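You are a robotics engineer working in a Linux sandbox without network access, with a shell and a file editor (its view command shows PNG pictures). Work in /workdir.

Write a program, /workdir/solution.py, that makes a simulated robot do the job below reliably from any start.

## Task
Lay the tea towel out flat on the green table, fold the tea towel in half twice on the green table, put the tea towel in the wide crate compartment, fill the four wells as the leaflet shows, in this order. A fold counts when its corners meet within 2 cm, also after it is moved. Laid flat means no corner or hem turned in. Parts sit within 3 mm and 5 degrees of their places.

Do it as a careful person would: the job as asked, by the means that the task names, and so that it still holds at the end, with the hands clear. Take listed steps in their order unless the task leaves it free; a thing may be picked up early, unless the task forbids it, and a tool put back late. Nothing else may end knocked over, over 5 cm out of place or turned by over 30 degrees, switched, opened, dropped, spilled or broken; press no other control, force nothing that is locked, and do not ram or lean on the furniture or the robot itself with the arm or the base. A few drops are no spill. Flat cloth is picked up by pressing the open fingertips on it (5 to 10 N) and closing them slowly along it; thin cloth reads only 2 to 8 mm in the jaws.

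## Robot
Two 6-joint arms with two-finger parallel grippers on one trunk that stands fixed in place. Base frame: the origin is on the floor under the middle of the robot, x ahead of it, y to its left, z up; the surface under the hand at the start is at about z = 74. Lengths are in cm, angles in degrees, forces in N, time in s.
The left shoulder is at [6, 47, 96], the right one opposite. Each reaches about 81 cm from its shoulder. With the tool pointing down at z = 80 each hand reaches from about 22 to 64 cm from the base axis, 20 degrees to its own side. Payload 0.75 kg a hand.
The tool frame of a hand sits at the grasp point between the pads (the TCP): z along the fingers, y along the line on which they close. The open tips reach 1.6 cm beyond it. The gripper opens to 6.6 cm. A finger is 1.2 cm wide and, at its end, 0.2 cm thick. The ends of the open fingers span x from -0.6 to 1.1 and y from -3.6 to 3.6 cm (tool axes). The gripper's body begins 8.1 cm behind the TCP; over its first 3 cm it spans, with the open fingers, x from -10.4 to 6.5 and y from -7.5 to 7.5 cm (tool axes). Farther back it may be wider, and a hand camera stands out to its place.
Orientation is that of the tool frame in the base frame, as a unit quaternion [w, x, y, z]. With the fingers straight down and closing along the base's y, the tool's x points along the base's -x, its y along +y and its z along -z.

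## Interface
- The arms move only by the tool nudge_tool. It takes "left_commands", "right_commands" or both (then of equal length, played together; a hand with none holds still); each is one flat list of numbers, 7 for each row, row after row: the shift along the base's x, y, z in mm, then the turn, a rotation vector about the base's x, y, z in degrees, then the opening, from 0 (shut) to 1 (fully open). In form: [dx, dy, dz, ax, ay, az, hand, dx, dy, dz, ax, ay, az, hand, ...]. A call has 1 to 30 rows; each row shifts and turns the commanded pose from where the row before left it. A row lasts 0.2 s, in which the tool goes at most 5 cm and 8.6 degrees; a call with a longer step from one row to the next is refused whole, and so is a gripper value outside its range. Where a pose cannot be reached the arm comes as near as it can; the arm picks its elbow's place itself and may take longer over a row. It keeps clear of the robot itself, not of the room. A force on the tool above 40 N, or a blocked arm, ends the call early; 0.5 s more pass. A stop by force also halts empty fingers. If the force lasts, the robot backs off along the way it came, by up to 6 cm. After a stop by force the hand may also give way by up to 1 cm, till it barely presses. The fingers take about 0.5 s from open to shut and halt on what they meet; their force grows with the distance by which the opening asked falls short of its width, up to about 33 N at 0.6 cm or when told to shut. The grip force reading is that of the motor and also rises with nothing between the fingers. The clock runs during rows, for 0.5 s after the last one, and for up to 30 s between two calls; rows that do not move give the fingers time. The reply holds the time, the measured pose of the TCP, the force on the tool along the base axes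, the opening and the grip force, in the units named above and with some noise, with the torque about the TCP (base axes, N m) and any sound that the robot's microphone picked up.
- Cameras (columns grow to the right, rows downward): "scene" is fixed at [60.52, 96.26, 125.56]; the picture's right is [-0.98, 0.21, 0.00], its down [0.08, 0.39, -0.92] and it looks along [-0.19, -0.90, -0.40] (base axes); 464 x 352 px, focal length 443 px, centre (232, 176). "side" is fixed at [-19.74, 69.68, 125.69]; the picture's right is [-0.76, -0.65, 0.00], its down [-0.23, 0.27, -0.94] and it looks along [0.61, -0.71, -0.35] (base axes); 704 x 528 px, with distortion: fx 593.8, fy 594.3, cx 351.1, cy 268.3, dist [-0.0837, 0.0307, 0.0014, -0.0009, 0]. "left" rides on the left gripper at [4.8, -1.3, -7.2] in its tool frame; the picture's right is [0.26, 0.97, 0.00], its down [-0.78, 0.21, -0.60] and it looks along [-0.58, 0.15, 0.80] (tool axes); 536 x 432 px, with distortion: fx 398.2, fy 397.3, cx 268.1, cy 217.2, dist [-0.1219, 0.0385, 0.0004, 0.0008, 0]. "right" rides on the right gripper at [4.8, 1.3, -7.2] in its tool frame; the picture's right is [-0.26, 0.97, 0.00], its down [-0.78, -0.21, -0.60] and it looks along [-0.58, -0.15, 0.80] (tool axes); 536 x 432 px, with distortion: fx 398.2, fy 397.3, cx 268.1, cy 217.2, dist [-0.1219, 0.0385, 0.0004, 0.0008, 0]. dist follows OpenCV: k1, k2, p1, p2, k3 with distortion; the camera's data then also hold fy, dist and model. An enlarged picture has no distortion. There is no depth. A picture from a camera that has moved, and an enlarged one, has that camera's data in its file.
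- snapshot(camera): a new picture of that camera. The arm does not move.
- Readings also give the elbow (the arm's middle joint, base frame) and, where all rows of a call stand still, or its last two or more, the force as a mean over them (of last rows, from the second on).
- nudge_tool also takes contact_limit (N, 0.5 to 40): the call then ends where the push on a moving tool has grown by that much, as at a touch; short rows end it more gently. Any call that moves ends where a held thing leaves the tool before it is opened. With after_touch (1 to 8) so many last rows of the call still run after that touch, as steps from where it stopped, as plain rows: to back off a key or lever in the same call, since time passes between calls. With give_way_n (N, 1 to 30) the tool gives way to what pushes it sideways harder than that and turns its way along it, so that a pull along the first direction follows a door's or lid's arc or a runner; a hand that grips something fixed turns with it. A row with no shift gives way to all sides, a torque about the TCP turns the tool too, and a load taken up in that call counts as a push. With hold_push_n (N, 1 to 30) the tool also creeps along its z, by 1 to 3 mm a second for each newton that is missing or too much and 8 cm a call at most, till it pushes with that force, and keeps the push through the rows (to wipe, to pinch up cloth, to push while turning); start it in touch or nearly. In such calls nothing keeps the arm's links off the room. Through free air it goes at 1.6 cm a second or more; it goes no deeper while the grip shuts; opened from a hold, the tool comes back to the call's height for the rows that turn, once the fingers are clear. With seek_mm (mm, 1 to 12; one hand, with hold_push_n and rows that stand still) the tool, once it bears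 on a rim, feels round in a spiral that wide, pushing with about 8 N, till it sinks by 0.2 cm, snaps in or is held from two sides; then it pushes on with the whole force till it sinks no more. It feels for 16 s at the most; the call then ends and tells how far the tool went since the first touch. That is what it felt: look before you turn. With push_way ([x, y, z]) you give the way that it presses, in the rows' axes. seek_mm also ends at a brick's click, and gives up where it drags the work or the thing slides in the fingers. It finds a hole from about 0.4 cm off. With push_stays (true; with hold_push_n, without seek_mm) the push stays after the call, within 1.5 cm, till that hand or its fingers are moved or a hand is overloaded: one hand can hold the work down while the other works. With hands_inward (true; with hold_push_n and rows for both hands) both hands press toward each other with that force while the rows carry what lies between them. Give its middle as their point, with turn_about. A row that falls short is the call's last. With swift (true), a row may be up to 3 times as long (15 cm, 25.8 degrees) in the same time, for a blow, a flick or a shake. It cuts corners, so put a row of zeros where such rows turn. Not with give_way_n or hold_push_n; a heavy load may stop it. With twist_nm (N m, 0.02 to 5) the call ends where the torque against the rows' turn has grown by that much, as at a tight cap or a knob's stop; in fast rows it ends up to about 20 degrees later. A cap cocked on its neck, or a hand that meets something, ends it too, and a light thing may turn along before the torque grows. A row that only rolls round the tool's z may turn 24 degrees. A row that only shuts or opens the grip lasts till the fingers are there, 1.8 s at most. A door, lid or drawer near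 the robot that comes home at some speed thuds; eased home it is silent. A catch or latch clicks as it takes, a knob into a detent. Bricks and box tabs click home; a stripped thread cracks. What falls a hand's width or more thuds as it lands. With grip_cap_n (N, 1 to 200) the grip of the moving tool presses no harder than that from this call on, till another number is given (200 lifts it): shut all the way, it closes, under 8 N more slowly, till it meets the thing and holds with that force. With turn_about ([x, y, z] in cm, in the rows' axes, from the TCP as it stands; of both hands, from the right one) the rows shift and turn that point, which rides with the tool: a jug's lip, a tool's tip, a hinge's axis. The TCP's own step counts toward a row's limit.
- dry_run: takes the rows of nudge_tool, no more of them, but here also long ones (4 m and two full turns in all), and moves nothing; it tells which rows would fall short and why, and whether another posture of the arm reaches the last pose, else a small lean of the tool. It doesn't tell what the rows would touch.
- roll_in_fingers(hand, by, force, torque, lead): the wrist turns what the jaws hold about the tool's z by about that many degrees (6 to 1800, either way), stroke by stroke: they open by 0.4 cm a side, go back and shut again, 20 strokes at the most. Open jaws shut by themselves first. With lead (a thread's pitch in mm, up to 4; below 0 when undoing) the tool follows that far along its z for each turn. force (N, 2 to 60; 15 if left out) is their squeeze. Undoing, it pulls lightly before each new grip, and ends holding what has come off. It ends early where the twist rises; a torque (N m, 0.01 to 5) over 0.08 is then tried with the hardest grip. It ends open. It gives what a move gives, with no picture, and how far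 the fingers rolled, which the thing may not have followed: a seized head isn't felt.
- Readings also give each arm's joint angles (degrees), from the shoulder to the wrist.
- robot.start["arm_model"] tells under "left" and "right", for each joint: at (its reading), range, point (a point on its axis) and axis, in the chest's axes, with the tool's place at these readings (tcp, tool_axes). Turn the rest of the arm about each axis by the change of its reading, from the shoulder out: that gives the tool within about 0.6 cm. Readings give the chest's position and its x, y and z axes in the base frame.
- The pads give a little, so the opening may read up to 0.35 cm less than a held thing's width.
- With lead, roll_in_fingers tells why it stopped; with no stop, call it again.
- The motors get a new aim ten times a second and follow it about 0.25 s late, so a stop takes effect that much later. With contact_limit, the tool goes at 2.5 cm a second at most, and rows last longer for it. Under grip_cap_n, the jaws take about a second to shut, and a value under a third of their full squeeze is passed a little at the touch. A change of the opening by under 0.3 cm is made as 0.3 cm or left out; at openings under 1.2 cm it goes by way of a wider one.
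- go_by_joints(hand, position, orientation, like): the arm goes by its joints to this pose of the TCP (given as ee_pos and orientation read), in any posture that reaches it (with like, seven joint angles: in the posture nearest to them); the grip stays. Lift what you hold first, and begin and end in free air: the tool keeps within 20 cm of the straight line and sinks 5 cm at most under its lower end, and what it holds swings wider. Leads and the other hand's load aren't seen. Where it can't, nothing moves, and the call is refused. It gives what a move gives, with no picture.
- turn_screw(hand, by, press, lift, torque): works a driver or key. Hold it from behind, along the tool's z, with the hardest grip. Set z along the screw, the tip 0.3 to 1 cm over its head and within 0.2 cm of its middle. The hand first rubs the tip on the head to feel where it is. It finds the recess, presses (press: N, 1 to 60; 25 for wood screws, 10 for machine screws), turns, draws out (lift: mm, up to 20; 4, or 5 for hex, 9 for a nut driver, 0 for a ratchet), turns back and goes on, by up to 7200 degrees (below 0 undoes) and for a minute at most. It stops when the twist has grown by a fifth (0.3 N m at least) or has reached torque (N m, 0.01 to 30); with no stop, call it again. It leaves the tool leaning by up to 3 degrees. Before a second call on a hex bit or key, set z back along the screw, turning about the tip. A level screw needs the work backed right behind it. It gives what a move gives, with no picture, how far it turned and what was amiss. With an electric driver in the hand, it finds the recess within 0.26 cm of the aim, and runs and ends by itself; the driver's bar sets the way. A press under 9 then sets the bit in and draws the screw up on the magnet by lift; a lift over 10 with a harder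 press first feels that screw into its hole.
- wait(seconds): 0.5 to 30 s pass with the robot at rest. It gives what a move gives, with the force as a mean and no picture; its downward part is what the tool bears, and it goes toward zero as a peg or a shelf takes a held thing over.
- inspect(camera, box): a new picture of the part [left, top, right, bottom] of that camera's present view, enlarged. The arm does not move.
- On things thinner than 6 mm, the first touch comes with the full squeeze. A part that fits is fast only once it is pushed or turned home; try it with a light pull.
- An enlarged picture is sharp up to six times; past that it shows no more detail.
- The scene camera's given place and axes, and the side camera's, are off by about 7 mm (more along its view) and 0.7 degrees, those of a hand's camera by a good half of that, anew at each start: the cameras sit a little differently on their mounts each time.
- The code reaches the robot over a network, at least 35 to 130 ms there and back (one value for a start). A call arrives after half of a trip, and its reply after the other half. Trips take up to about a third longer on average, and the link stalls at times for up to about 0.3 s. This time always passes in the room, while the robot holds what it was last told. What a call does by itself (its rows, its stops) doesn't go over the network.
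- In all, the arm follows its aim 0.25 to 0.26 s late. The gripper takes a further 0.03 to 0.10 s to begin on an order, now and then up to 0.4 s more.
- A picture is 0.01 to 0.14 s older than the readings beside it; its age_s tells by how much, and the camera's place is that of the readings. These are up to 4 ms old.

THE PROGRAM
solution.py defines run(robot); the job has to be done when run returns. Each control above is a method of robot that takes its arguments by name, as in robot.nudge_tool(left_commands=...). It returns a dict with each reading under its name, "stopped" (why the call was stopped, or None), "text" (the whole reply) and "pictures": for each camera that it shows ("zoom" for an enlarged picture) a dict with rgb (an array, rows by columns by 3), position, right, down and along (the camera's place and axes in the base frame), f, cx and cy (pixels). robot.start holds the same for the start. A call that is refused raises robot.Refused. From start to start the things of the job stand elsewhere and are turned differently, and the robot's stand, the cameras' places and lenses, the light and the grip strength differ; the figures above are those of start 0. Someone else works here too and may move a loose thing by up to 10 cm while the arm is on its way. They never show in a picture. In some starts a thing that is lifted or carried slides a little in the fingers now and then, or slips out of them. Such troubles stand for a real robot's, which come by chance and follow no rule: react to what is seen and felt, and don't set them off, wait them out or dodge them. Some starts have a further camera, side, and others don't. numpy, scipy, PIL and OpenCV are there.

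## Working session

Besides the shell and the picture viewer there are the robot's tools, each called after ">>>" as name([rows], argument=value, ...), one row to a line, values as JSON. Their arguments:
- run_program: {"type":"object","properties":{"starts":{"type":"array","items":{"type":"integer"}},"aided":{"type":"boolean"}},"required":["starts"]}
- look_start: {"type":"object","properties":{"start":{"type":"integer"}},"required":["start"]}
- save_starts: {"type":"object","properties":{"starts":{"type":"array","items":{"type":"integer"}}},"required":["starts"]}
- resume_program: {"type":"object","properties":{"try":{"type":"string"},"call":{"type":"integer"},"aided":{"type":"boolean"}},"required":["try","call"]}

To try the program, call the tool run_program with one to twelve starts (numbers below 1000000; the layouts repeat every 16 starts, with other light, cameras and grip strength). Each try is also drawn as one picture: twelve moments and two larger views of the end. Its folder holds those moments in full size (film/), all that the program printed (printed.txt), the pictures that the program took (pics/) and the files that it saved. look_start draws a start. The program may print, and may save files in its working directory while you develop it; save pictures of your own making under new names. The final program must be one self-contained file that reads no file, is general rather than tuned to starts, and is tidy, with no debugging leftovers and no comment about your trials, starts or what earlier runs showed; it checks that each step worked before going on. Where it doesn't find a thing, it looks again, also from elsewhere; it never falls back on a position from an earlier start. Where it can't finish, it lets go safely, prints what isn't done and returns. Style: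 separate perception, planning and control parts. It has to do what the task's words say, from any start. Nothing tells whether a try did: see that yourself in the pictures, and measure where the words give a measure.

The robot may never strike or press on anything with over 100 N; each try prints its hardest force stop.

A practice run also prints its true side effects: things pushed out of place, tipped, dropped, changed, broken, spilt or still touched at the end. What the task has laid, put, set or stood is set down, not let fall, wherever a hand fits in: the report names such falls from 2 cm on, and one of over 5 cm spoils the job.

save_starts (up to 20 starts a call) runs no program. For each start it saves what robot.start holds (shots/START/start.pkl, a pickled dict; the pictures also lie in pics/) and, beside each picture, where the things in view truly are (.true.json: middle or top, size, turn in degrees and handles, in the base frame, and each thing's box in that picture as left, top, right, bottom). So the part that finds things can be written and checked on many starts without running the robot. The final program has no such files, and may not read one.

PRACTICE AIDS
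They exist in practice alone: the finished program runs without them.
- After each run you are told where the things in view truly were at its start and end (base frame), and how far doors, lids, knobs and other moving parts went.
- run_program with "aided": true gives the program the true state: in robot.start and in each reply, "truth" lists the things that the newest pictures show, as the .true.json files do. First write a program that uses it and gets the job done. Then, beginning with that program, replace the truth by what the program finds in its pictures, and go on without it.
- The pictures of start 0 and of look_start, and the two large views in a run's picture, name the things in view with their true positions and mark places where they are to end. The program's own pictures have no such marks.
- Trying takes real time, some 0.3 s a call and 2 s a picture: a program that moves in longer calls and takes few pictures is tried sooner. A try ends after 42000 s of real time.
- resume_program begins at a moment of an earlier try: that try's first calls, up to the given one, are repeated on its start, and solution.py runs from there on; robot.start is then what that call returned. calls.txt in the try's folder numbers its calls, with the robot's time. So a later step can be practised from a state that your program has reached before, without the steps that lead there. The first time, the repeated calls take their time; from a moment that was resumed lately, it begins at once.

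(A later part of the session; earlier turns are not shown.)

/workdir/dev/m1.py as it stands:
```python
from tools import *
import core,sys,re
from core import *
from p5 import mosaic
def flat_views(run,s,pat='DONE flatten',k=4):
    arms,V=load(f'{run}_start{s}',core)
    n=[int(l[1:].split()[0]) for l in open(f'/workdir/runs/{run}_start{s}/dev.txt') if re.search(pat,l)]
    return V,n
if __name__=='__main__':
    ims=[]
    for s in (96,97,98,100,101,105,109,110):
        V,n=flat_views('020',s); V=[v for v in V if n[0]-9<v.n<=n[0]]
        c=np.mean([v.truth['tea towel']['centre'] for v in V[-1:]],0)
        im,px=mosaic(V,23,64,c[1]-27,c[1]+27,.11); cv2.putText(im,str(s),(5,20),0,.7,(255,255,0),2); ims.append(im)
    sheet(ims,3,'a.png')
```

```bash
cd /workdir/dev; cat r5.py | head -20; python3 r5.py 027_161:1-8 027_166:0-6 027_174:0-0 2>&1 | tail -3
```

```text
"""r5.py run_start:call ... : what was seen at a 'seen' line, with the chosen hem and true corners"""
from m1 import *
import ast
ims=[]
for a in sys.argv[1:]:
    run,k=a.split(':'); run=run.replace('_','_start'); arms,V=load(run,core); L=open(f'/workdir/runs/{run}/dev.txt').read().splitlines(); c=0
    lo,hi=map(int,k.split('-'))
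    for i,l in enumerate(L):
        if ' seen ' in l:
            c+=1
            if not lo<=c<=hi: continue
            n=int(l[1:].split()[0]); W=[v for v in V if n-7<v.n<=n and v.opening>6]; m=re.search(r'\] is open (\S+) top (\S+) (\[\[.*\]\])',L[i+1]); C=np.array(ast.literal_eval(m.group(3))); y=np.mean(ast.literal_eval(re.search(r'seen (\[\[.*\]\])',l).group(1)),0)[1]
            im,px=mosaic(W,20,74,y-28,y+28,.15); cv2.putText(im,f'{run[9:]} {n}',(5,20),0,.7,(255,255,0),2)
            for j,p in enumerate(C): cv2.putText(im,str(j),px(p),0,.6,(0,0,255),2); cv2.circle(im,px(p),2,(0,0,255),-1)
            for x in L[i+2:i+4]:
                if '] hem ' in x:
                    for p in re.findall(r'array\(\[(.*?)\]',x): cv2.circle(im,px(np.array(p.split(','),float)),7,(0,0,0),2)
            ims.append(im)
sheet(ims,4,'a.png')
```

View /workdir/view/a.png

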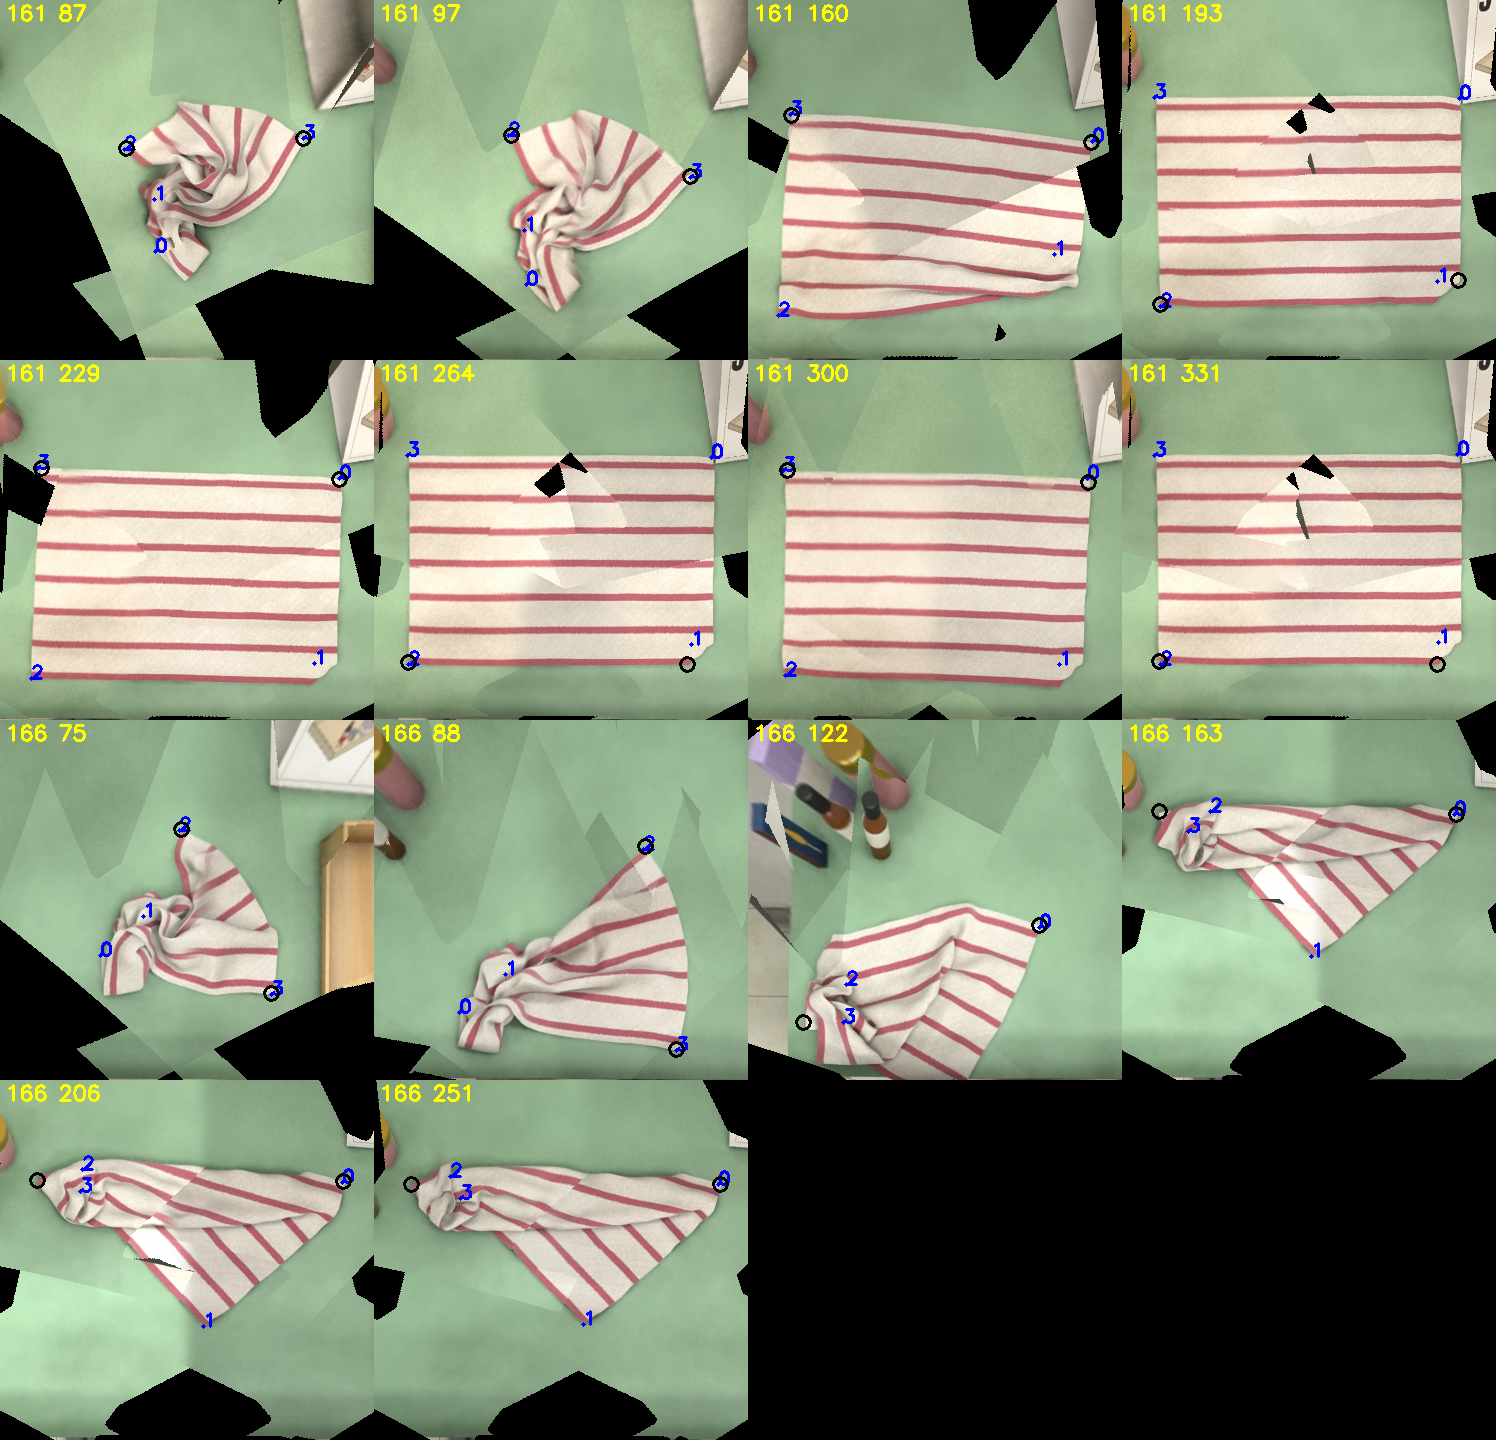

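```bash
cd /workdir/dev; cat > p8.py <<'EOF'
"""corners relative to the left fingertips through the pack"""
import sys,re,ast,numpy as np
np.set_printoptions(precision=1,suppress=True,linewidth=200)
run=sys.argv[1]
for s in sys.argv[2:]:
    L=open(f'/workdir/runs/{run}_start{s}/dev.txt').read().splitlines(); on=False
    for l in L:
        if 'STAGE pack' in l: on=True
        if not on: continue
        m=re.search(r'\] (taken|brought) l tip \[(.*?)\].* op (\S+)',l)
        if m: tip=np.array(m.group(2).split(),float); op=m.group(3)
        if '] depth' in l: print(s,l.split('] ')[1][:10],end=' ')
        m=re.search(r'\[(\d+).*\] (brought|crate) open (\S+) top (\S+) (\[\[.*\]\])',l)
        if m: print(m.group(1),m.group(2)[:2],op,tip,*(np.array(ast.literal_eval(m.group(5)))-tip))
EOF
python3 p8.py 027 171 164 163 165 173 168
```

```text
171 depth 2.42 296 br 0.4 [ 37.8  30.  100.2] [4.3 6.  1.3] [4.5 5.8 0.5] [ 7.1 -0.   1.3] [ 6.8 -0.1  1.6]
300 br 0.4 [49.8  6.5 96. ] [-2.9 -5.7 -1.6] [-2.9 -6.2 -2.6] [-3.9 -4.3 -3.1] [-4.8 -3.7 -2.6]
304 br 0.4 [53.7  6.5 95.9] [-3.  -5.6 -1.5] [-3.  -6.1 -2.6] [-4.  -4.2 -3. ] [-4.9 -3.6 -2.6]
308 br 0.4 [33.7  6.4 75.6] [-2.2 -7.1  0.7] [-2.1 -7.7  0.1] [-2.1 -7.5 -0.1] [-2.4 -6.9 -0.3]
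318 cr 0.4 [33.7  6.4 75.6] [-2.4 -7.2 -0.6] [-2.2 -7.9 -0.8] [-2.2 -7.6 -1. ] [-2.4 -7.1 -1. ]
164 depth 2.47 285 br 0.43 [ 38.   30.6 100.5] [7.4 1.4 2.3] [7.9 0.1 0.9] [8.8 0.3 1.2] [ 8.2 -0.3  0.6]
289 br 0.43 [50.4  6.3 96.5] [-3.4 -6.3 -0.7] [-3.2 -6.2 -2.3] [-4.9 -3.5 -3.9] [-5.7 -2.3 -3.6]
293 br 0.43 [54.1  6.2 96.1] [-3.4 -6.4 -0.5] [-3.1 -6.2 -2.2] [-4.8 -3.7 -3.8] [-5.6 -2.7 -3.4]
297 br 0.43 [34.4  6.1 75.6] [-1.3 -7.4  1.5] [-1.1 -7.7  0.2] [-1.5 -8.4  0.2] [-1.7 -7.9 -0.4]
307 cr 0.43 [34.4  6.1 75.6] [-1.7 -7.6 -0.5] [-1.2 -7.9 -0.6] [-1.5 -8.6 -0.8] [-1.6 -8.2 -1. ]
163 depth 2.42 294 br 0.41 [ 37.7  40.3 100.3] [7.9 1.3 2.3] [8.  1.4 0.6] [8.2 0.5 2.7] [8.5 0.5 0.9]
298 br 0.41 [50.4  6.2 96.2] [-3.3 -6.5 -0. ] [-2.2 -7.  -1.1] [-4.4 -5.2 -0.9] [-4.7 -2.9 -4.2]
302 br 0.41 [54.1  6.2 96. ] [-3.2 -6.7  0.1] [-2.3 -6.9 -1.2] [-4.4 -5.2 -0.9] [-4.6 -3.3 -4.1]
306 br 0.38 [34.4  6.  75.8] [-2.  -7.1  0.8] [-0.8 -7.1  0. ] [-3.6 -3.6 -0.4] [-2.8 -3.9 -1.1]
316 cr 0.38 [34.4  6.  75.8] [-2.3 -7.  -0.4] [-1.3 -7.1 -0.6] [-3.7 -2.6 -1.2] [-2.8 -4.5 -1.2]
165 depth 2.33 307 br 0.4 [ 37.9  40.1 100.6] [3.8 5.4 1.8] [ 4.   5.1 -0. ] [6.4 1.8 2. ] [7.1 0.6 0.4]
311 br 0.4 [50.6  6.3 96.5] [-3.2 -6.8  0.8] [-3.1 -7.1 -0.6] [-3.5 -7.2  0.9] [-4.2 -7.  -1.2]
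315 br 0.4 [54.2  6.6 96.3] [-3.5 -6.8  0.5] [-3.3 -7.  -0.8] [-3.8 -7.1  0.6] [-5.2 -5.2 -3.3]
319 br 0.44 [34.5  6.2 76. ] [-2.8 -6.9  0.6] [-2.1 -7.1 -0.4] [-3.9 -6.  -0.8] [-3.6 -3.8 -1.4]
329 cr 0.44 [34.5  6.2 76. ] [-2.7 -7.  -1. ] [-1.9 -7.3 -1.3] [-3.4 -7.2 -1. ] [-3.7 -4.3 -1.4]
173 depth 2.65 321 br 0.38 [ 37.8  25.4 100.3] [7.  0.8 2. ] [ 7.  -0.4 -0.5] [ 6.5 -0.2  2.7] [ 5.8 -1.2  2.3]
325 br 0.38 [52.6  6.4 96.3] [-3.1 -6.2  0.3] [-2.2 -5.8 -2.2] [-3.9 -5.5 -0. ] [-3.9 -4.1 -0.6]
329 br 0.38 [56.3  6.3 96.1] [-3.2 -6.2  0.2] [-2.3 -5.8 -2.3] [-4.  -5.5 -0.1] [-4.  -4.  -0.7]
333 br 0.46 [36.6  6.4 75.9] [-1.8 -6.8  0.7] [-0.3 -7.1 -1.2] [-2.5 -6.3  0.7] [-3.  -0.2  0.4]
343 cr 0.46 [36.6  6.4 75.9] [-1.8 -7.2 -0.5] [-0.1 -7.7 -1.3] [-2.7 -6.7 -0.8] [-3.2 -0.3 -1.3]
168 depth 2.83 442 br 0.8 [38.  25.4 99.6] [  0.9  -2.1 -25.5] [ -5.1  -0.8 -19. ] [ -5.2   2.4 -20.8] [ 10.6   8.7 -25.5]
446 br 0.24 [51.3  6.1 95.5] [ -4.1  11.7 -20.9] [  0.5   5.7 -18.6] [  1.7   5.  -19.8] [ 11.7   2.8 -21.4]
450 br 0.24 [55.1  6.3 95.2] [ -7.7  12.3 -20.3] [  0.9   6.  -18.3] [  1.8   5.2 -19.5] [  8.    2.6 -21.2]
454 br 0.24 [36.1  6.4 75.4] [11.1 12.9  3.4] [16.9  6.3 -0.8] [18.7  5.5 -0.8] [24.7 -4.2 -0.6]
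464 cr 0.24 [36.1  6.4 75.4] [11.  13.   3.2] [17.   6.3 -0.8] [18.7  5.6 -0.8] [24.6 -4.  -0.9]
```

```bash
cd /workdir; wc -l src/*.py; cat src/f_plan.py
```

```text
   184 src/a_base.py
   189 src/b_view.py
   317 src/c_things.py
   201 src/d_towel.py
   505 src/f_plan.py
   272 src/g_rig.py
   575 src/h_job.py
  2243 total


# ======================================================================================
# Planning
# ======================================================================================

CAMERA_PLACE = {"left": np.array([4.8, -1.3, -7.2]), "right": np.array([4.8, 1.3, -7.2])}
# The line of sight through the middle of the gap that the open fingers leave.
CAMERA_SIGHT = {"left": unit([-0.46, 0.15, 0.89]), "right": unit([-0.46, -0.15, 0.89])}
FINGERTIP = np.array([0.25, 0.0, TIP_REACH])
CRUISE_Z = 87.0
PITCHES = sorted(range(-33, 43, 3), key=abs)
# The width of cloth that is gathered into a ridge by a corner, and its crest's place along the long and the short hem.
RIDGE_WIDTH, CORNER_CREST = 4.2, (2.3, 2.9)
# The same for the ridge on the towel's middle line, and its place from the towel's end.
CREASE_WIDTH, CREASE_INSET = 4.8, 2.0
# The web between the crate's two middle wells, by which it is moved.
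WEB, WEB_WIDTH = np.array([-0.55, -10.55]), 4.2
HOME = {h: Pose(np.array([33.0, 38.0 * SIDE[h], 100.0]), tool_axes()) for h in HANDS}


def viewing_pose(hand, target, distance, R):
    return Pose(np.asarray(target, float) - R @ (CAMERA_SIGHT[hand] * distance + CAMERA_PLACE[hand]), R)


# Looks over the whole table from varied postures: x and y looked at, distance, yaw, pitch, roll.
SURVEY = {
    "left": [(37, 36, 46, 0, -20, 0), (62, 34, 46, 15, 4, 0), (58, 14, 46, -20, 8, -14), (48, 38, 34, -95, -14, 10),
             (34, 12, 38, -50, -20, 6), (46, -2, 40, -25, -2, -16), (48, 0, 32, -60, 8, 0), (46, -4, 44, -95, -4, 18),
             (44, -36, 60, -75, 26, 8), (62, -26, 56, -50, 30, -10)],
    "right": [(38, -8, 44, 25, -14, 16), (46, -8, 32, 45, 10, 0), (48, -8, 42, 75, 0, -6), (44, -34, 30, 80, -6, -14),
              (44, -46, 36, 50, -14, 10), (46, -44, 44, 0, -10, 0), (46, -48, 40, -40, -4, -14), (44, -46, 28, 10, 0, -14),
              (66, -42, 44, 0, 26, 0), (62, -34, 46, 10, 16, 14)],
}


def survey_poses():
    return [{h: viewing_pose(h, (x, y, TABLE_Z + 2), distance, tool_axes(*angles))
             for h, (x, y, distance, *angles) in zip(HANDS, looks)} for looks in zip(*(SURVEY[h] for h in HANDS))]


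def tip_pose(tip, R):
    return Pose(np.asarray(tip, float) - R @ FINGERTIP, R)


def tip_of(pose):
    return pose.p + pose.R @ FINGERTIP


def reaching(arm, tip, R, margin=3.0):
    """The fingertips at a point, the tool leaned from the axes R as little as reach demands."""
    axis = at_height(-across(unit((tip - arm.shoulder)[:2])), 0.0)
    for lean in range(0, 100, 2):
        pose = tip_pose(tip, turn_matrix(axis * lean) @ R)
        if arm.inverse(pose, margin) is not None:
            return pose
    raise Failure(f"the {arm.hand} hand cannot reach {np.round(tip)}")


# ---- keeping clear

class Block:
    """An obstacle: a box on the table whose near face may lean back."""

    def __init__(self, centre, yaw, half, top, slope=0.0):
        u, v, foot = at_height(along(yaw), 0.0), at_height(along(yaw + 90), 0.0), at_height(centre, TABLE_Z)
        self.normals = np.array([u, v, -v, unit(UP * slope - u), UP])
        faces = [foot + u * half[0], foot + v * half[1], foot - v * half[1], foot - u * half[0], UP * top]
        self.offsets = (self.normals * faces).sum(1)

    def distance(self, points):
        beyond = points @ self.normals.T - self.offsets
        return norm(np.maximum(beyond, 0)) + np.minimum(beyond.max(-1), 0)


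STAND = Block((0, 0), 0, (20, 100), 83.0)
# Balls that cover the gripper's body: x, y, z in the tool frame, and radius.
GRIPPER_BALLS = np.array([(0, 5.3, -10, 2.6), (0, -5.3, -10, 2.6), (0, 0, -11, 3.6), (-7.2, 0, -10.5, 3.3),
                          (-7.5, 0, -13.5, 3.3), (4.6, 0, -9, 2.6), (0, 0, -15.5, 4), (0, 0, -20, 4)])


def arm_balls(arm, q, width):
    """Centres and radii of balls that cover a hand and its forearm."""
    tool, (elbow, wrist) = arm.forward(q), arm.links(q)[4:]
    fingers = [(0.25, side * (width / 2 + h / 4), TIP_REACH - h, 0.6 + h / 4) for side in (1, -1) for h in (0.7, 2, 4, 6.5)]
    local = np.vstack([fingers, GRIPPER_BALLS])
    forearm = wrist + np.outer([0.2, 0.4, 0.6, 0.8], elbow - wrist)
    return np.vstack([tool.p + local[:, :3] @ tool.R.T, forearm]), np.r_[local[:, 3], [3.6] * 4]


def gap_to_blocks(balls, blocks):
    return min((block.distance(balls[0]) - balls[1]).min() for block in blocks)


def gap_between(a, b):
    return (norm(a[0][:, None] - b[0]) - a[1][:, None] - b[1]).min()


def joint_tracks(routes):
    """Fine steps through each hand's list of joint angles, with the hands in step."""
    counts = 1 + np.max([abs(np.diff(route, axis=0)).max(1) for route in routes.values()], axis=0) // 3
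    times = np.concatenate([[0]] + [i + np.arange(1, n + 1) / n for i, n in enumerate(counts)])
    return {h: np.array([np.interp(times, np.arange(len(route)), q) for q in np.transpose(route)]).T
            for h, route in routes.items()}


def plan_travel(arms, now, ends, blocks):
    """Joint tracks, stage by stage, that take hands over the things and past each other."""
    def over(hand, q, z):
        pose = arms[hand].forward(q)
        if pose.p[2] >= z:
            return q
        return arms[hand].inverse(reaching(arms[hand], tip_of(raised(pose, z - pose.p[2])), pose.R, -2), -2)

    def gap(state, moving):
        balls = {h: arm_balls(arms[h], state[h], JAW_SPAN) for h in HANDS}
        return min([gap_between(*balls.values())]
                   + [gap_to_blocks(balls[h], blocks) for h in moving if balls[h][0][0, 2] > CRUISE_Z - 4])

    def expand(stages, z):
        state, tracks, least = dict(now), [], 9.0
        for stage in stages:
            routes = {h: [state[h], over(h, state[h], z), over(h, q, z), q] for h, q in stage.items()}
            tracks.append(joint_tracks(routes))
            for i in range(2, len(next(iter(tracks[-1].values()))), 2):
                state.update({h: track[i] for h, track in tracks[-1].items()})
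                least = min(least, gap(state, stage))
            state.update(stage)
        return least, tracks

    home = {h: arms[h].inverse(HOME[h]) for h in HANDS}
    singly = [{h: q} for h, q in ends.items()]
    aside = [{h: home[h]} for h in HANDS]
    orders = [[ends], singly, singly[::-1]] if len(ends) == 2 else [[ends], [dict(home, **ends)]]
    orders += [[step, ends] for step in aside] + [[home, ends], aside + singly, aside[::-1] + singly[::-1]]
    best = (-math.inf, None)
    for z, stages in itertools.product((CRUISE_Z, CRUISE_Z + 8), orders):
        best = max(best, expand(stages, z), key=lambda plan: round(plan[0], 1))
        if best[0] >= 1.0:
            break
    if best[0] < min(0.0, gap(now, HANDS)) - 1.0:
        raise Failure("there is no free way for the hands")
    return best[1]


def plan_look(arm, spot, distance, blocks, least_pitch=-24):
    """A clear pose from which a hand's camera looks at a spot as steeply as reach allows."""
    bearing = heading(spot[:2] - arm.shoulder[:2])
    for farther, pitch, swing in itertools.product(range(0, 31, 6), range(least_pitch, 49, 4), (0, -30, 30)):
        pose = viewing_pose(arm.hand, at_height(spot, TABLE_Z), distance + farther, tool_axes(bearing + swing, pitch))
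        q = arm.inverse(pose, 2)
        if q is not None and pose.p[2] > CRUISE_Z - 2 and gap_to_blocks(arm_balls(arm, q, JAW_SPAN), blocks) > 2:
            return pose
    raise Failure(f"the {arm.hand} hand cannot look at {np.round(spot)}")


def plan_looks(arms, spots, distance, blocks):
    """Viewing poses for one hand or both, slanted enough to keep them apart."""
    for least_pitch in range(-24, 25, 8):
        poses = {h: plan_look(arms[h], np.asarray(spot), distance, blocks, least_pitch) for h, spot in spots.items()}
        balls = [arm_balls(arms[h], arms[h].inverse(pose), JAW_SPAN) for h, pose in poses.items()]
        if len(balls) == 1 or gap_between(*balls) > 4:
            break
    return poses


# ---- sharing out the table

class Layout:
    """Where on the table the work is done."""

    def __init__(self, near_edge, left_edge, crate):
        self.near_edge, self.left_edge = near_edge, left_edge
        self.shift = max(0.0, near_edge - 23.5)
        crate_side = crate.p[1] + CRATE_SIZE[1] / 2
        self.hanging = np.array([44 + self.shift, max(-15.0, crate_side + 8.5)])
        self.towel_y = max(-3.0, crate_side + 31.5)
        self.lane_x = 38.0
        self.turntable = np.array([40 + self.shift, self.towel_y + 14])
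        self.dock = np.array([min(crate.p[0], 44.0), min(left_edge - 36.5, 4.0)])
        self.handovers = np.array([[32, 0], [30, -4], [36, 0]]) + [self.shift, 0]
        self.clearings = np.array([[44, 16], [42, 26], [46, 6]])

    def room_from_towel(self, xy):
        """How far a place is from everything that the towel sweeps over."""
        x, y = xy[..., 0] - self.shift, xy[..., 1]
        return np.maximum(x - 67, np.minimum(x - 50, y - self.towel_y - 24.5))

    def parking_places(self, shoulder, taken):
        """Free places out of the towel's way, the handiest first."""
        grid = np.array(list(itertools.product(np.arange(50, 78, 0.5), np.arange(self.left_edge - 4.5, 10, -0.5))))
        grid = grid[(self.room_from_towel(grid) > 3.5) & np.all([norm(grid - xy[:2]) > 7.5 for xy in taken], axis=0)]
        return grid[np.argsort(norm(grid - shoulder[:2]))]


def block_of(solid, pose):
    """The obstacle that a thing is."""
    yaw = heading(max(pose.R.T[:2], key=lambda axis: norm(axis[:2])))
    extent = solid.points @ pose.R.T @ rot(2, yaw)
    slope = LEAFLET_SIZE[0] / 2 / LEAFLET_SIZE[2] if solid is LEAFLET else 0.0
    return Block(pose.p, yaw, extent[:, :2].max(0), pose.p[2] + extent[:, 2].max(), slope)


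# ---- pinching, sliding and carrying cloth

class Pinch:
    """One fingertip stands on the cloth at a spot, the other a width out from it, and they shut.

    With sweep 0 they meet in the middle; with sweep 1 only the outer finger moves.  The cloth
    is later to be turned by the angle goal.
    """

    def __init__(self, arm, spot, out, width, yaw, pitch, goal=0.0, sweep=0.0):
        self.arm, self.spot, self.out, self.width, self.yaw, self.pitch = arm, spot, out, width, yaw, pitch
        self.goal, self.sweep, self.turn = goal, sweep, 0.0
        # For a pinch by a corner: the spot's place along its hems, and the way from the crest out to the bare table.
        self.insets = self.margin = None

    @property
    def crest(self):
        return self.spot + self.out * self.width / 2

    def pose(self, width, z, shift=0.0):
        """The hand with the jaws that wide and the fingertips at the height z."""
        R = tool_axes(self.yaw, self.pitch)
        middle = self.crest + shift - self.out * self.sweep * (self.width - width) / 2
        return tip_pose(at_height(middle, z + 0.6 * abs(R[2, 0])), R)

    def possible(self, blocks, draw=0.0):
        steps = (self.width, 0, 0.0), (0.4, 0, 0.0), (0.4, 2.5, 0.0), (self.width, 0, draw), (self.width, 4, draw)
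        joints = [self.arm.inverse(self.pose(width, TABLE_Z + z, shift), 2) for width, z, shift in steps]
        return all(q is not None for q in joints) and gap_to_blocks(arm_balls(self.arm, joints[0], self.width), blocks) > 0.5

    @cached_property
    def balls(self):
        """The room that the hand takes when it has lifted the cloth."""
        return arm_balls(self.arm, self.arm.inverse(self.pose(0.4, TABLE_Z + 2.5)), 0.4)

    def carried(self, tip, turn=None):
        """The hand with the pinched spot at a point, turned about the vertical since the pinch."""
        return reaching(self.arm, tip, tool_axes(self.yaw + (self.turn if turn is None else turn)))

    def undone_at(self, spot, draw):
        """The pinch whose reverse opens this one out from a spot, with room for a draw after it."""
        options = (Pinch(self.arm, spot, along(heading(self.out) + self.goal), self.width, self.yaw + self.goal, pitch, sweep=1.0)
                   for pitch in PITCHES)
        return cheapest(((abs(k.pitch), k) for k in options if k.possible([STAND], draw)), "set the towel down")


def pinch_options(arm, crest, out, width, goal, blocks):
    """The ways to make a pinch, with their costs; each leaves room to be aimed a little farther out or in."""
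    bearing = heading(crest - arm.shoulder[:2])
    for flip in (90, -90):
        yaw = bearing + wrap(heading(out) + flip - bearing)
        roll = max(abs(yaw - bearing), abs(yaw + goal - bearing))
        options = (Pinch(arm, crest - out * width / 2, out, width, yaw, pitch, goal) for pitch in PITCHES)
        for pinch in itertools.islice((k for k in options if k.possible(blocks, out * np.sign(out @ along(bearing)))), 1):
            yield abs(pinch.pitch) + 0.1 * roll + 2 * max(0, roll - 135), pinch


def cheapest(options, what):
    options = list(options)
    if not options:
        raise Failure(f"there is no way to {what}")
    return min(options, key=lambda option: option[0])[1]


def turn_between(start, end):
    """The turn from one heading to another, counter-clockwise unless the other way is under a quarter turn."""
    return (end - start + 90) % 360 - 90


def ridge_pinches(arm, corner, overlap, turn, bearing, blocks):
    """Pinches that raise a ridge beside a corner's long hem, with their costs.

    The cloth is later turned by about turn, so that this hem runs along the bearing.
    """
    hems, goal = np.array([corner.a, corner.b]), turn + wrap(bearing - heading(corner.a) - turn)
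    for swing in (0, -12, 12, -24, 24):
        out = along(heading(-corner.b) + swing)
        for cost, pinch in pinch_options(arm, corner.p + CORNER_CREST @ hems, out, RIDGE_WIDTH, goal, blocks):
            pinch.insets, pinch.margin = hems @ (pinch.spot - corner.p), (CORNER_CREST[1] + overlap) / -(out @ corner.b)
            yield cost + abs(swing), pinch


def plan_hem_pinches(arms, hem, blocks):
    """Pinches on both corners of a hem that keep the hands apart, or None if they cannot reach them."""
    turn = turn_between(heading(hem.corners["left"].p - hem.corners["right"].p), 90 if hem.long else 180)
    bearings = {"left": -90, "right": 90 if hem.long else -115}
    options = [ridge_pinches(arms[h], hem.corners[h], hem.overlaps[h], turn, bearings[h], blocks) for h in HANDS]
    pairs = [(a_cost + b_cost + 8 * max(0, 2 - gap), {"left": a, "right": b})
             for (a_cost, a), (b_cost, b) in itertools.product(*options) for gap in [gap_between(a.balls, b.balls)] if gap > 0]
    return cheapest(pairs, "pinch the towel's corners") if pairs else None


def plan_crease_pinch(arm, quad, blocks):
    """A pinch that raises the flat towel's middle line near one end."""
    crest = quad.ends[arm.hand] - quad.leftward * SIDE[arm.hand] * CREASE_INSET
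    return cheapest(pinch_options(arm, crest, quad.away, CREASE_WIDTH, wrap(90 - heading(quad.leftward)), blocks),
                    "pinch the towel's middle")


class Sheet:
    """The towel held by both hands a span apart, the left one along a heading from the right and a drop lower."""

    def __init__(self, pinches, span, angle, drop=0.0):
        self.pinches, self.span, self.angle, self.drop = pinches, span, angle, drop

    def station(self, middle, span, angle, share):
        """Each hand's point and turn."""
        return {h: (middle + at_height(along(angle) * span / 2 * SIDE[h], -self.drop * share * (h == "left")),
                    k.turn + (k.goal - k.turn) * share) for h, k in self.pinches.items()}

    def at(self, x, y, height):
        return self.station(np.array([x, y, TABLE_Z + height]), self.span, self.angle, 1.0)

    def hoisted(self, tips, x, y, height):
        """Stations that lift the towel from where the fingertips are, and turn it on the way."""
        start, gap = (tips["left"] + tips["right"]) / 2, (tips["left"] - tips["right"])[:2]
        way, span = np.array([x, y, TABLE_Z + height]) - start, min(norm(gap), self.span)
        return [self.station(start + way * [t * t, t * t, min(1, 1.3 * t)], span + (self.span - span) * min(1, 1.6 * t),
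                             heading(gap) + turn_between(heading(gap), self.angle) * t, t) for t in np.linspace(0.1, 1, 10)]


def plan_hem(arms, towel, last_side, near_edge):
    """The hem to hang the towel by next, and the pull that would bring it within easy reach.

    A clear long hem saves a step; of the two, the one that was cast free last has the smoother corners.
    """
    def cost(likeness, hem, pull):
        bonus = (1 + 0.4 * hem.side if likeness >= 9 else -2) - 3 * (hem.side == last_side)
        return norm(pull) / 25 - likeness - hem.long * bonus

    options = [(likeness, hem, plan_pull(arms, towel, hem, near_edge)) for likeness, hem in towel.hems()]
    return cheapest(((cost(*option), option[1:]) for option in options), "take the towel by a hem")


def plan_pull(arms, towel, hem, near_edge):
    """By how much the towel has to slide for both hands to reach a hem's corners with ease."""
    reaches = {"left": 55 if hem.long else 57, "right": 54}
    nearest = min(0.0, near_edge + 4 - towel.points[:, 0].min())
    shifts = np.array(list(itertools.product(np.arange(nearest, 10), range(-25, 26))))
    beyond = np.max([norm(hem.corners[h].p + shifts - arms[h].shoulder[:2]) - reaches[h] for h in HANDS], axis=0)
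    return shifts[np.argmin(norm(shifts) + 4 * np.maximum(beyond, 0))]


def leading_spot(towel, way):
    """The spot well inside the towel's outline from which it is best pulled along that way."""
    spots = towel.points - towel.outward * 3.6
    spots = spots[norm(spots[:, None] - towel.points).min(1) > 3.2]
    if len(spots) == 0:
        return towel.centre
    return spots[np.argmax((spots - towel.centre) @ way - abs((spots - towel.centre) @ across(way)))]


def plan_skid(arm, start, end, yaws, z):
    """Poses that take the fingertips along the table, turning from one yaw to the other."""
    count = 3 + int(max(norm(end - start) / 1.6, abs(yaws[1] - yaws[0]) / 5))
    for pitch in PITCHES:
        height = z + 0.6 * abs(math.sin(math.radians(pitch)))
        poses = [tip_pose(at_height(xy, height), tool_axes(yaw, pitch))
                 for xy, yaw in zip(np.linspace(start, end, count), np.linspace(*yaws, count))]
        if all(arm.inverse(raised(pose, lift), 2) is not None for pose in poses for lift in (0, 3)):
            return poses
    raise Failure(f"the {arm.hand} hand cannot slide the towel")


def plan_towel_slide(arms, towel, pull):
    """The hand that slides the heaped towel by as much of the pull as it can, and its poses."""
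    start = leading_spot(towel, unit(pull))
    for end in (start + pull * share for share in (1.0, 0.8, 0.6, 0.4)):
        for hand in sorted(HANDS, key=lambda h: norm(np.array([start, end]) - arms[h].shoulder[:2]).max()):
            yaw = heading((start + end) / 2 - arms[hand].shoulder[:2])
            with contextlib.suppress(Failure):
                return hand, plan_skid(arms[hand], start, end, (yaw, yaw), TABLE_Z + 0.6)
    raise Failure("the towel is out of reach")


class EndHold:
    """The poses of a hand that holds the folded towel's end by its faces, that deep in the jaws."""

    def __init__(self, arm, end, way, depth):
        self.arm, self.end, self.way, self.depth = arm, end, way, depth

    def at(self, beyond, height, roll):
        """The fingertips so far along the way from where they have the cloth at that end, rolled as reach allows."""
        tip = at_height(self.end + self.way * (self.depth + beyond), TABLE_Z + height)
        poses = [tip_pose(tip, tool_axes(heading(self.way) - 90, 0, roll + more)) for more in sorted(range(-38, 39, 2), key=abs)]
        return next((pose for pose in poses if self.arm.inverse(pose, 1) is not None), poses[0])

    def along(self, *steps):
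        return [self.at(*step) for step in steps]


def web_grip(crate):
    """The right hand with a finger in each of the crate's two middle wells."""
    return tip_pose(at_height(in_crate(crate, WEB), TABLE_Z + CRATE_SIZE[2] - 1.4), tool_axes(heading(crate.R[:, 0]) + 90))


# ---- carrying items

def moved_by(pose, local):
    return Pose(pose.p + pose.R @ local.p, pose.R @ local.R)


def relative(pose, frame):
    return Pose((pose.p - frame.p) @ frame.R, frame.R.T @ pose.R)


def standing(pose):
    return pose.R[2, 2] > 0.9


Grip = namedtuple("Grip", "tool width")


def grips_on(item, pose, for_well):
    """Ways to hold an item, as the tool's pose in its axes; a well needs an upright hand on the broad faces."""
    yaws = range(0, 360, 15 if item.round else 180 if for_well else 90)
    leans = [0] if for_well else range(-60, 61, 6) if standing(pose) else range(-132, 133, 6)
    for R in itertools.starmap(tool_axes, itertools.product(yaws, leans)):
        width = item.size[0] if item.round else abs(R[:2, 1]) @ item.size[:2]
        if abs(pose.R[2] @ R[:, 1]) < (0.6 if item.round else 0.2) and pose.R[2] @ R[:, 2] < -0.6:
            if standing(pose):
                tip = UP * (item.size[2] / 2 - item.hold - 1.2 * (not for_well))
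            else:
                tip = R[:, 2] * 0.8 + pose.R[2] * max(0, TABLE_Z + 1.3 - pose.p[2])
            yield Grip(tip_pose(tip, R), width)


def jaw_width(grip):
    return min(JAW_SPAN, grip.width + 2.6)


def pose_cost(arm, pose, width, blocks):
    """How awkward a pose for taking or leaving an item is; infinite if it is not clear or out of reach."""
    joints = [arm.inverse(p, 2) for p in (pose, drawn_back(pose, 7))]
    if any(q is None for q in joints):
        return math.inf
    centres, radii = arm_balls(arm, joints[0], width)
    gap = gap_to_blocks((centres, radii), blocks)
    heights = centres[:, 2] - radii - TABLE_Z
    if gap < 0.2 or heights[:8].min() < 0 or heights[8:].min() < 1:
        return math.inf
    roll = abs(joints[0][5] + joints[0][3] * math.cos(math.radians(joints[0][4])))
    return math.degrees(math.acos(np.clip(-pose.R[2, 2], -1, 1))) + 0.08 * roll + 2 * max(0, roll - 140) + 8 * max(0, 2 - gap)


def item_gap(item, pose, blocks):
    return gap_to_blocks((pose.p + item.points @ pose.R.T, 0.0), blocks)


def plan_carry(arm, item, grip, start, goal, blocks):
    """Tool poses that take an item, as low as is clear, from over its start to over its goal."""
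    tools = [moved_by(pose, grip.tool) for pose in (start, goal)]
    bearings = [heading(tool.p - arm.shoulder) for tool in tools]
    turn = np.diff([b + wrap(heading(tool.R[:, 1]) - 90 - b) for b, tool in zip(bearings, tools)])[0]
    for lift in (2.5, 5.5, 9.5):
        z = max(start.p[2] + lift, TABLE_Z + item.size.max() / 2 + lift)
        ends = Pose(at_height(start.p, z), start.R), Pose(at_height(goal.p, z), rot(2, -turn) @ goal.R)
        shares = np.linspace(0, 1, 3 + int(norm(goal.p - start.p) / 4 + abs(turn) / 25))
        poses = [Pose(pose.p, rot(2, turn * t) @ pose.R) for t in shares for pose in [blend(*ends, t)]]
        joints = [arm.inverse(moved_by(pose, grip.tool), 0) for pose in poses]
        if all(q is not None and gap_to_blocks(arm_balls(arm, q, grip.width), blocks) > 1 and item_gap(item, pose, blocks) > 0.8
               for q, pose in zip(joints, poses)) and abs(np.diff(joints, axis=0)).max() < 90:
            return [moved_by(pose, grip.tool) for pose in poses]
    return None


def plan_move(arm, item, start, goals, blocks, for_well=False):
    """The handiest grip and goal for moving an item, or None."""
    grips = grips_on(item, start, for_well)
    picks = [(pose_cost(arm, moved_by(start, grip.tool), jaw_width(grip), blocks) + 2 * grip.width, grip) for grip in grips]
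    goals = [goal for goal in goals if for_well or item_gap(item, goal, blocks) > 1]
    best = (math.inf, None)
    for pick_cost, grip in sorted(picks, key=lambda pick: pick[0]):
        for goal in goals if pick_cost < best[0] else []:
            cost = pick_cost + pose_cost(arm, moved_by(goal, grip.tool), grip.width + 1.2, blocks)
            if cost < best[0] and plan_carry(arm, item, grip, start, goal, blocks):
                best = (cost, (grip, goal))
    return best[1]


def standing_at(item, xy):
    return [item.resting(xy, yaw) for yaw in range(0, 360, 15)]


def lying_at(item, xy, pose, shoulder):
    """Poses in which an item that lies like this one has its top toward a shoulder, ready to be stood up."""
    turn = heading(shoulder[:2] - xy) - heading(pose.R[:, 2])
    return [item.resting(xy, turn + swing, pose.R) for swing in (0, -30, 30)]


def plan_drag(arm, pose, toward, blocks):
    """Poses that draw an item, lying where it cannot be gripped, into the clear under the fingertips."""
    yaw, angle = heading(pose.p - arm.shoulder), heading(toward - pose.p[:2])
    ways = [np.linspace(pose.p, pose.p + at_height(along(angle + swing), 0.0) * 8, 6) for swing in (0, 30, -30, 60, -60)]
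    way = max(ways, key=lambda way: min(4.5, gap_to_blocks((way[2:], 0.0), blocks)))
    return plan_skid(arm, way[0, :2], way[-1, :2], (yaw, yaw), 2 * pose.p[2] - TABLE_Z)


def seated_in(item, crate):
    """The item's poses in its well."""
    centre = crate.p + crate.R @ at_height(item.well, (CRATE_SIZE[2] + item.size[2]) / 2 - WELL_DEPTH)
    return [Pose(centre, crate.R @ rot(2, yaw)) for yaw in (range(0, 360, 15) if item.round else (90, 270))]
```

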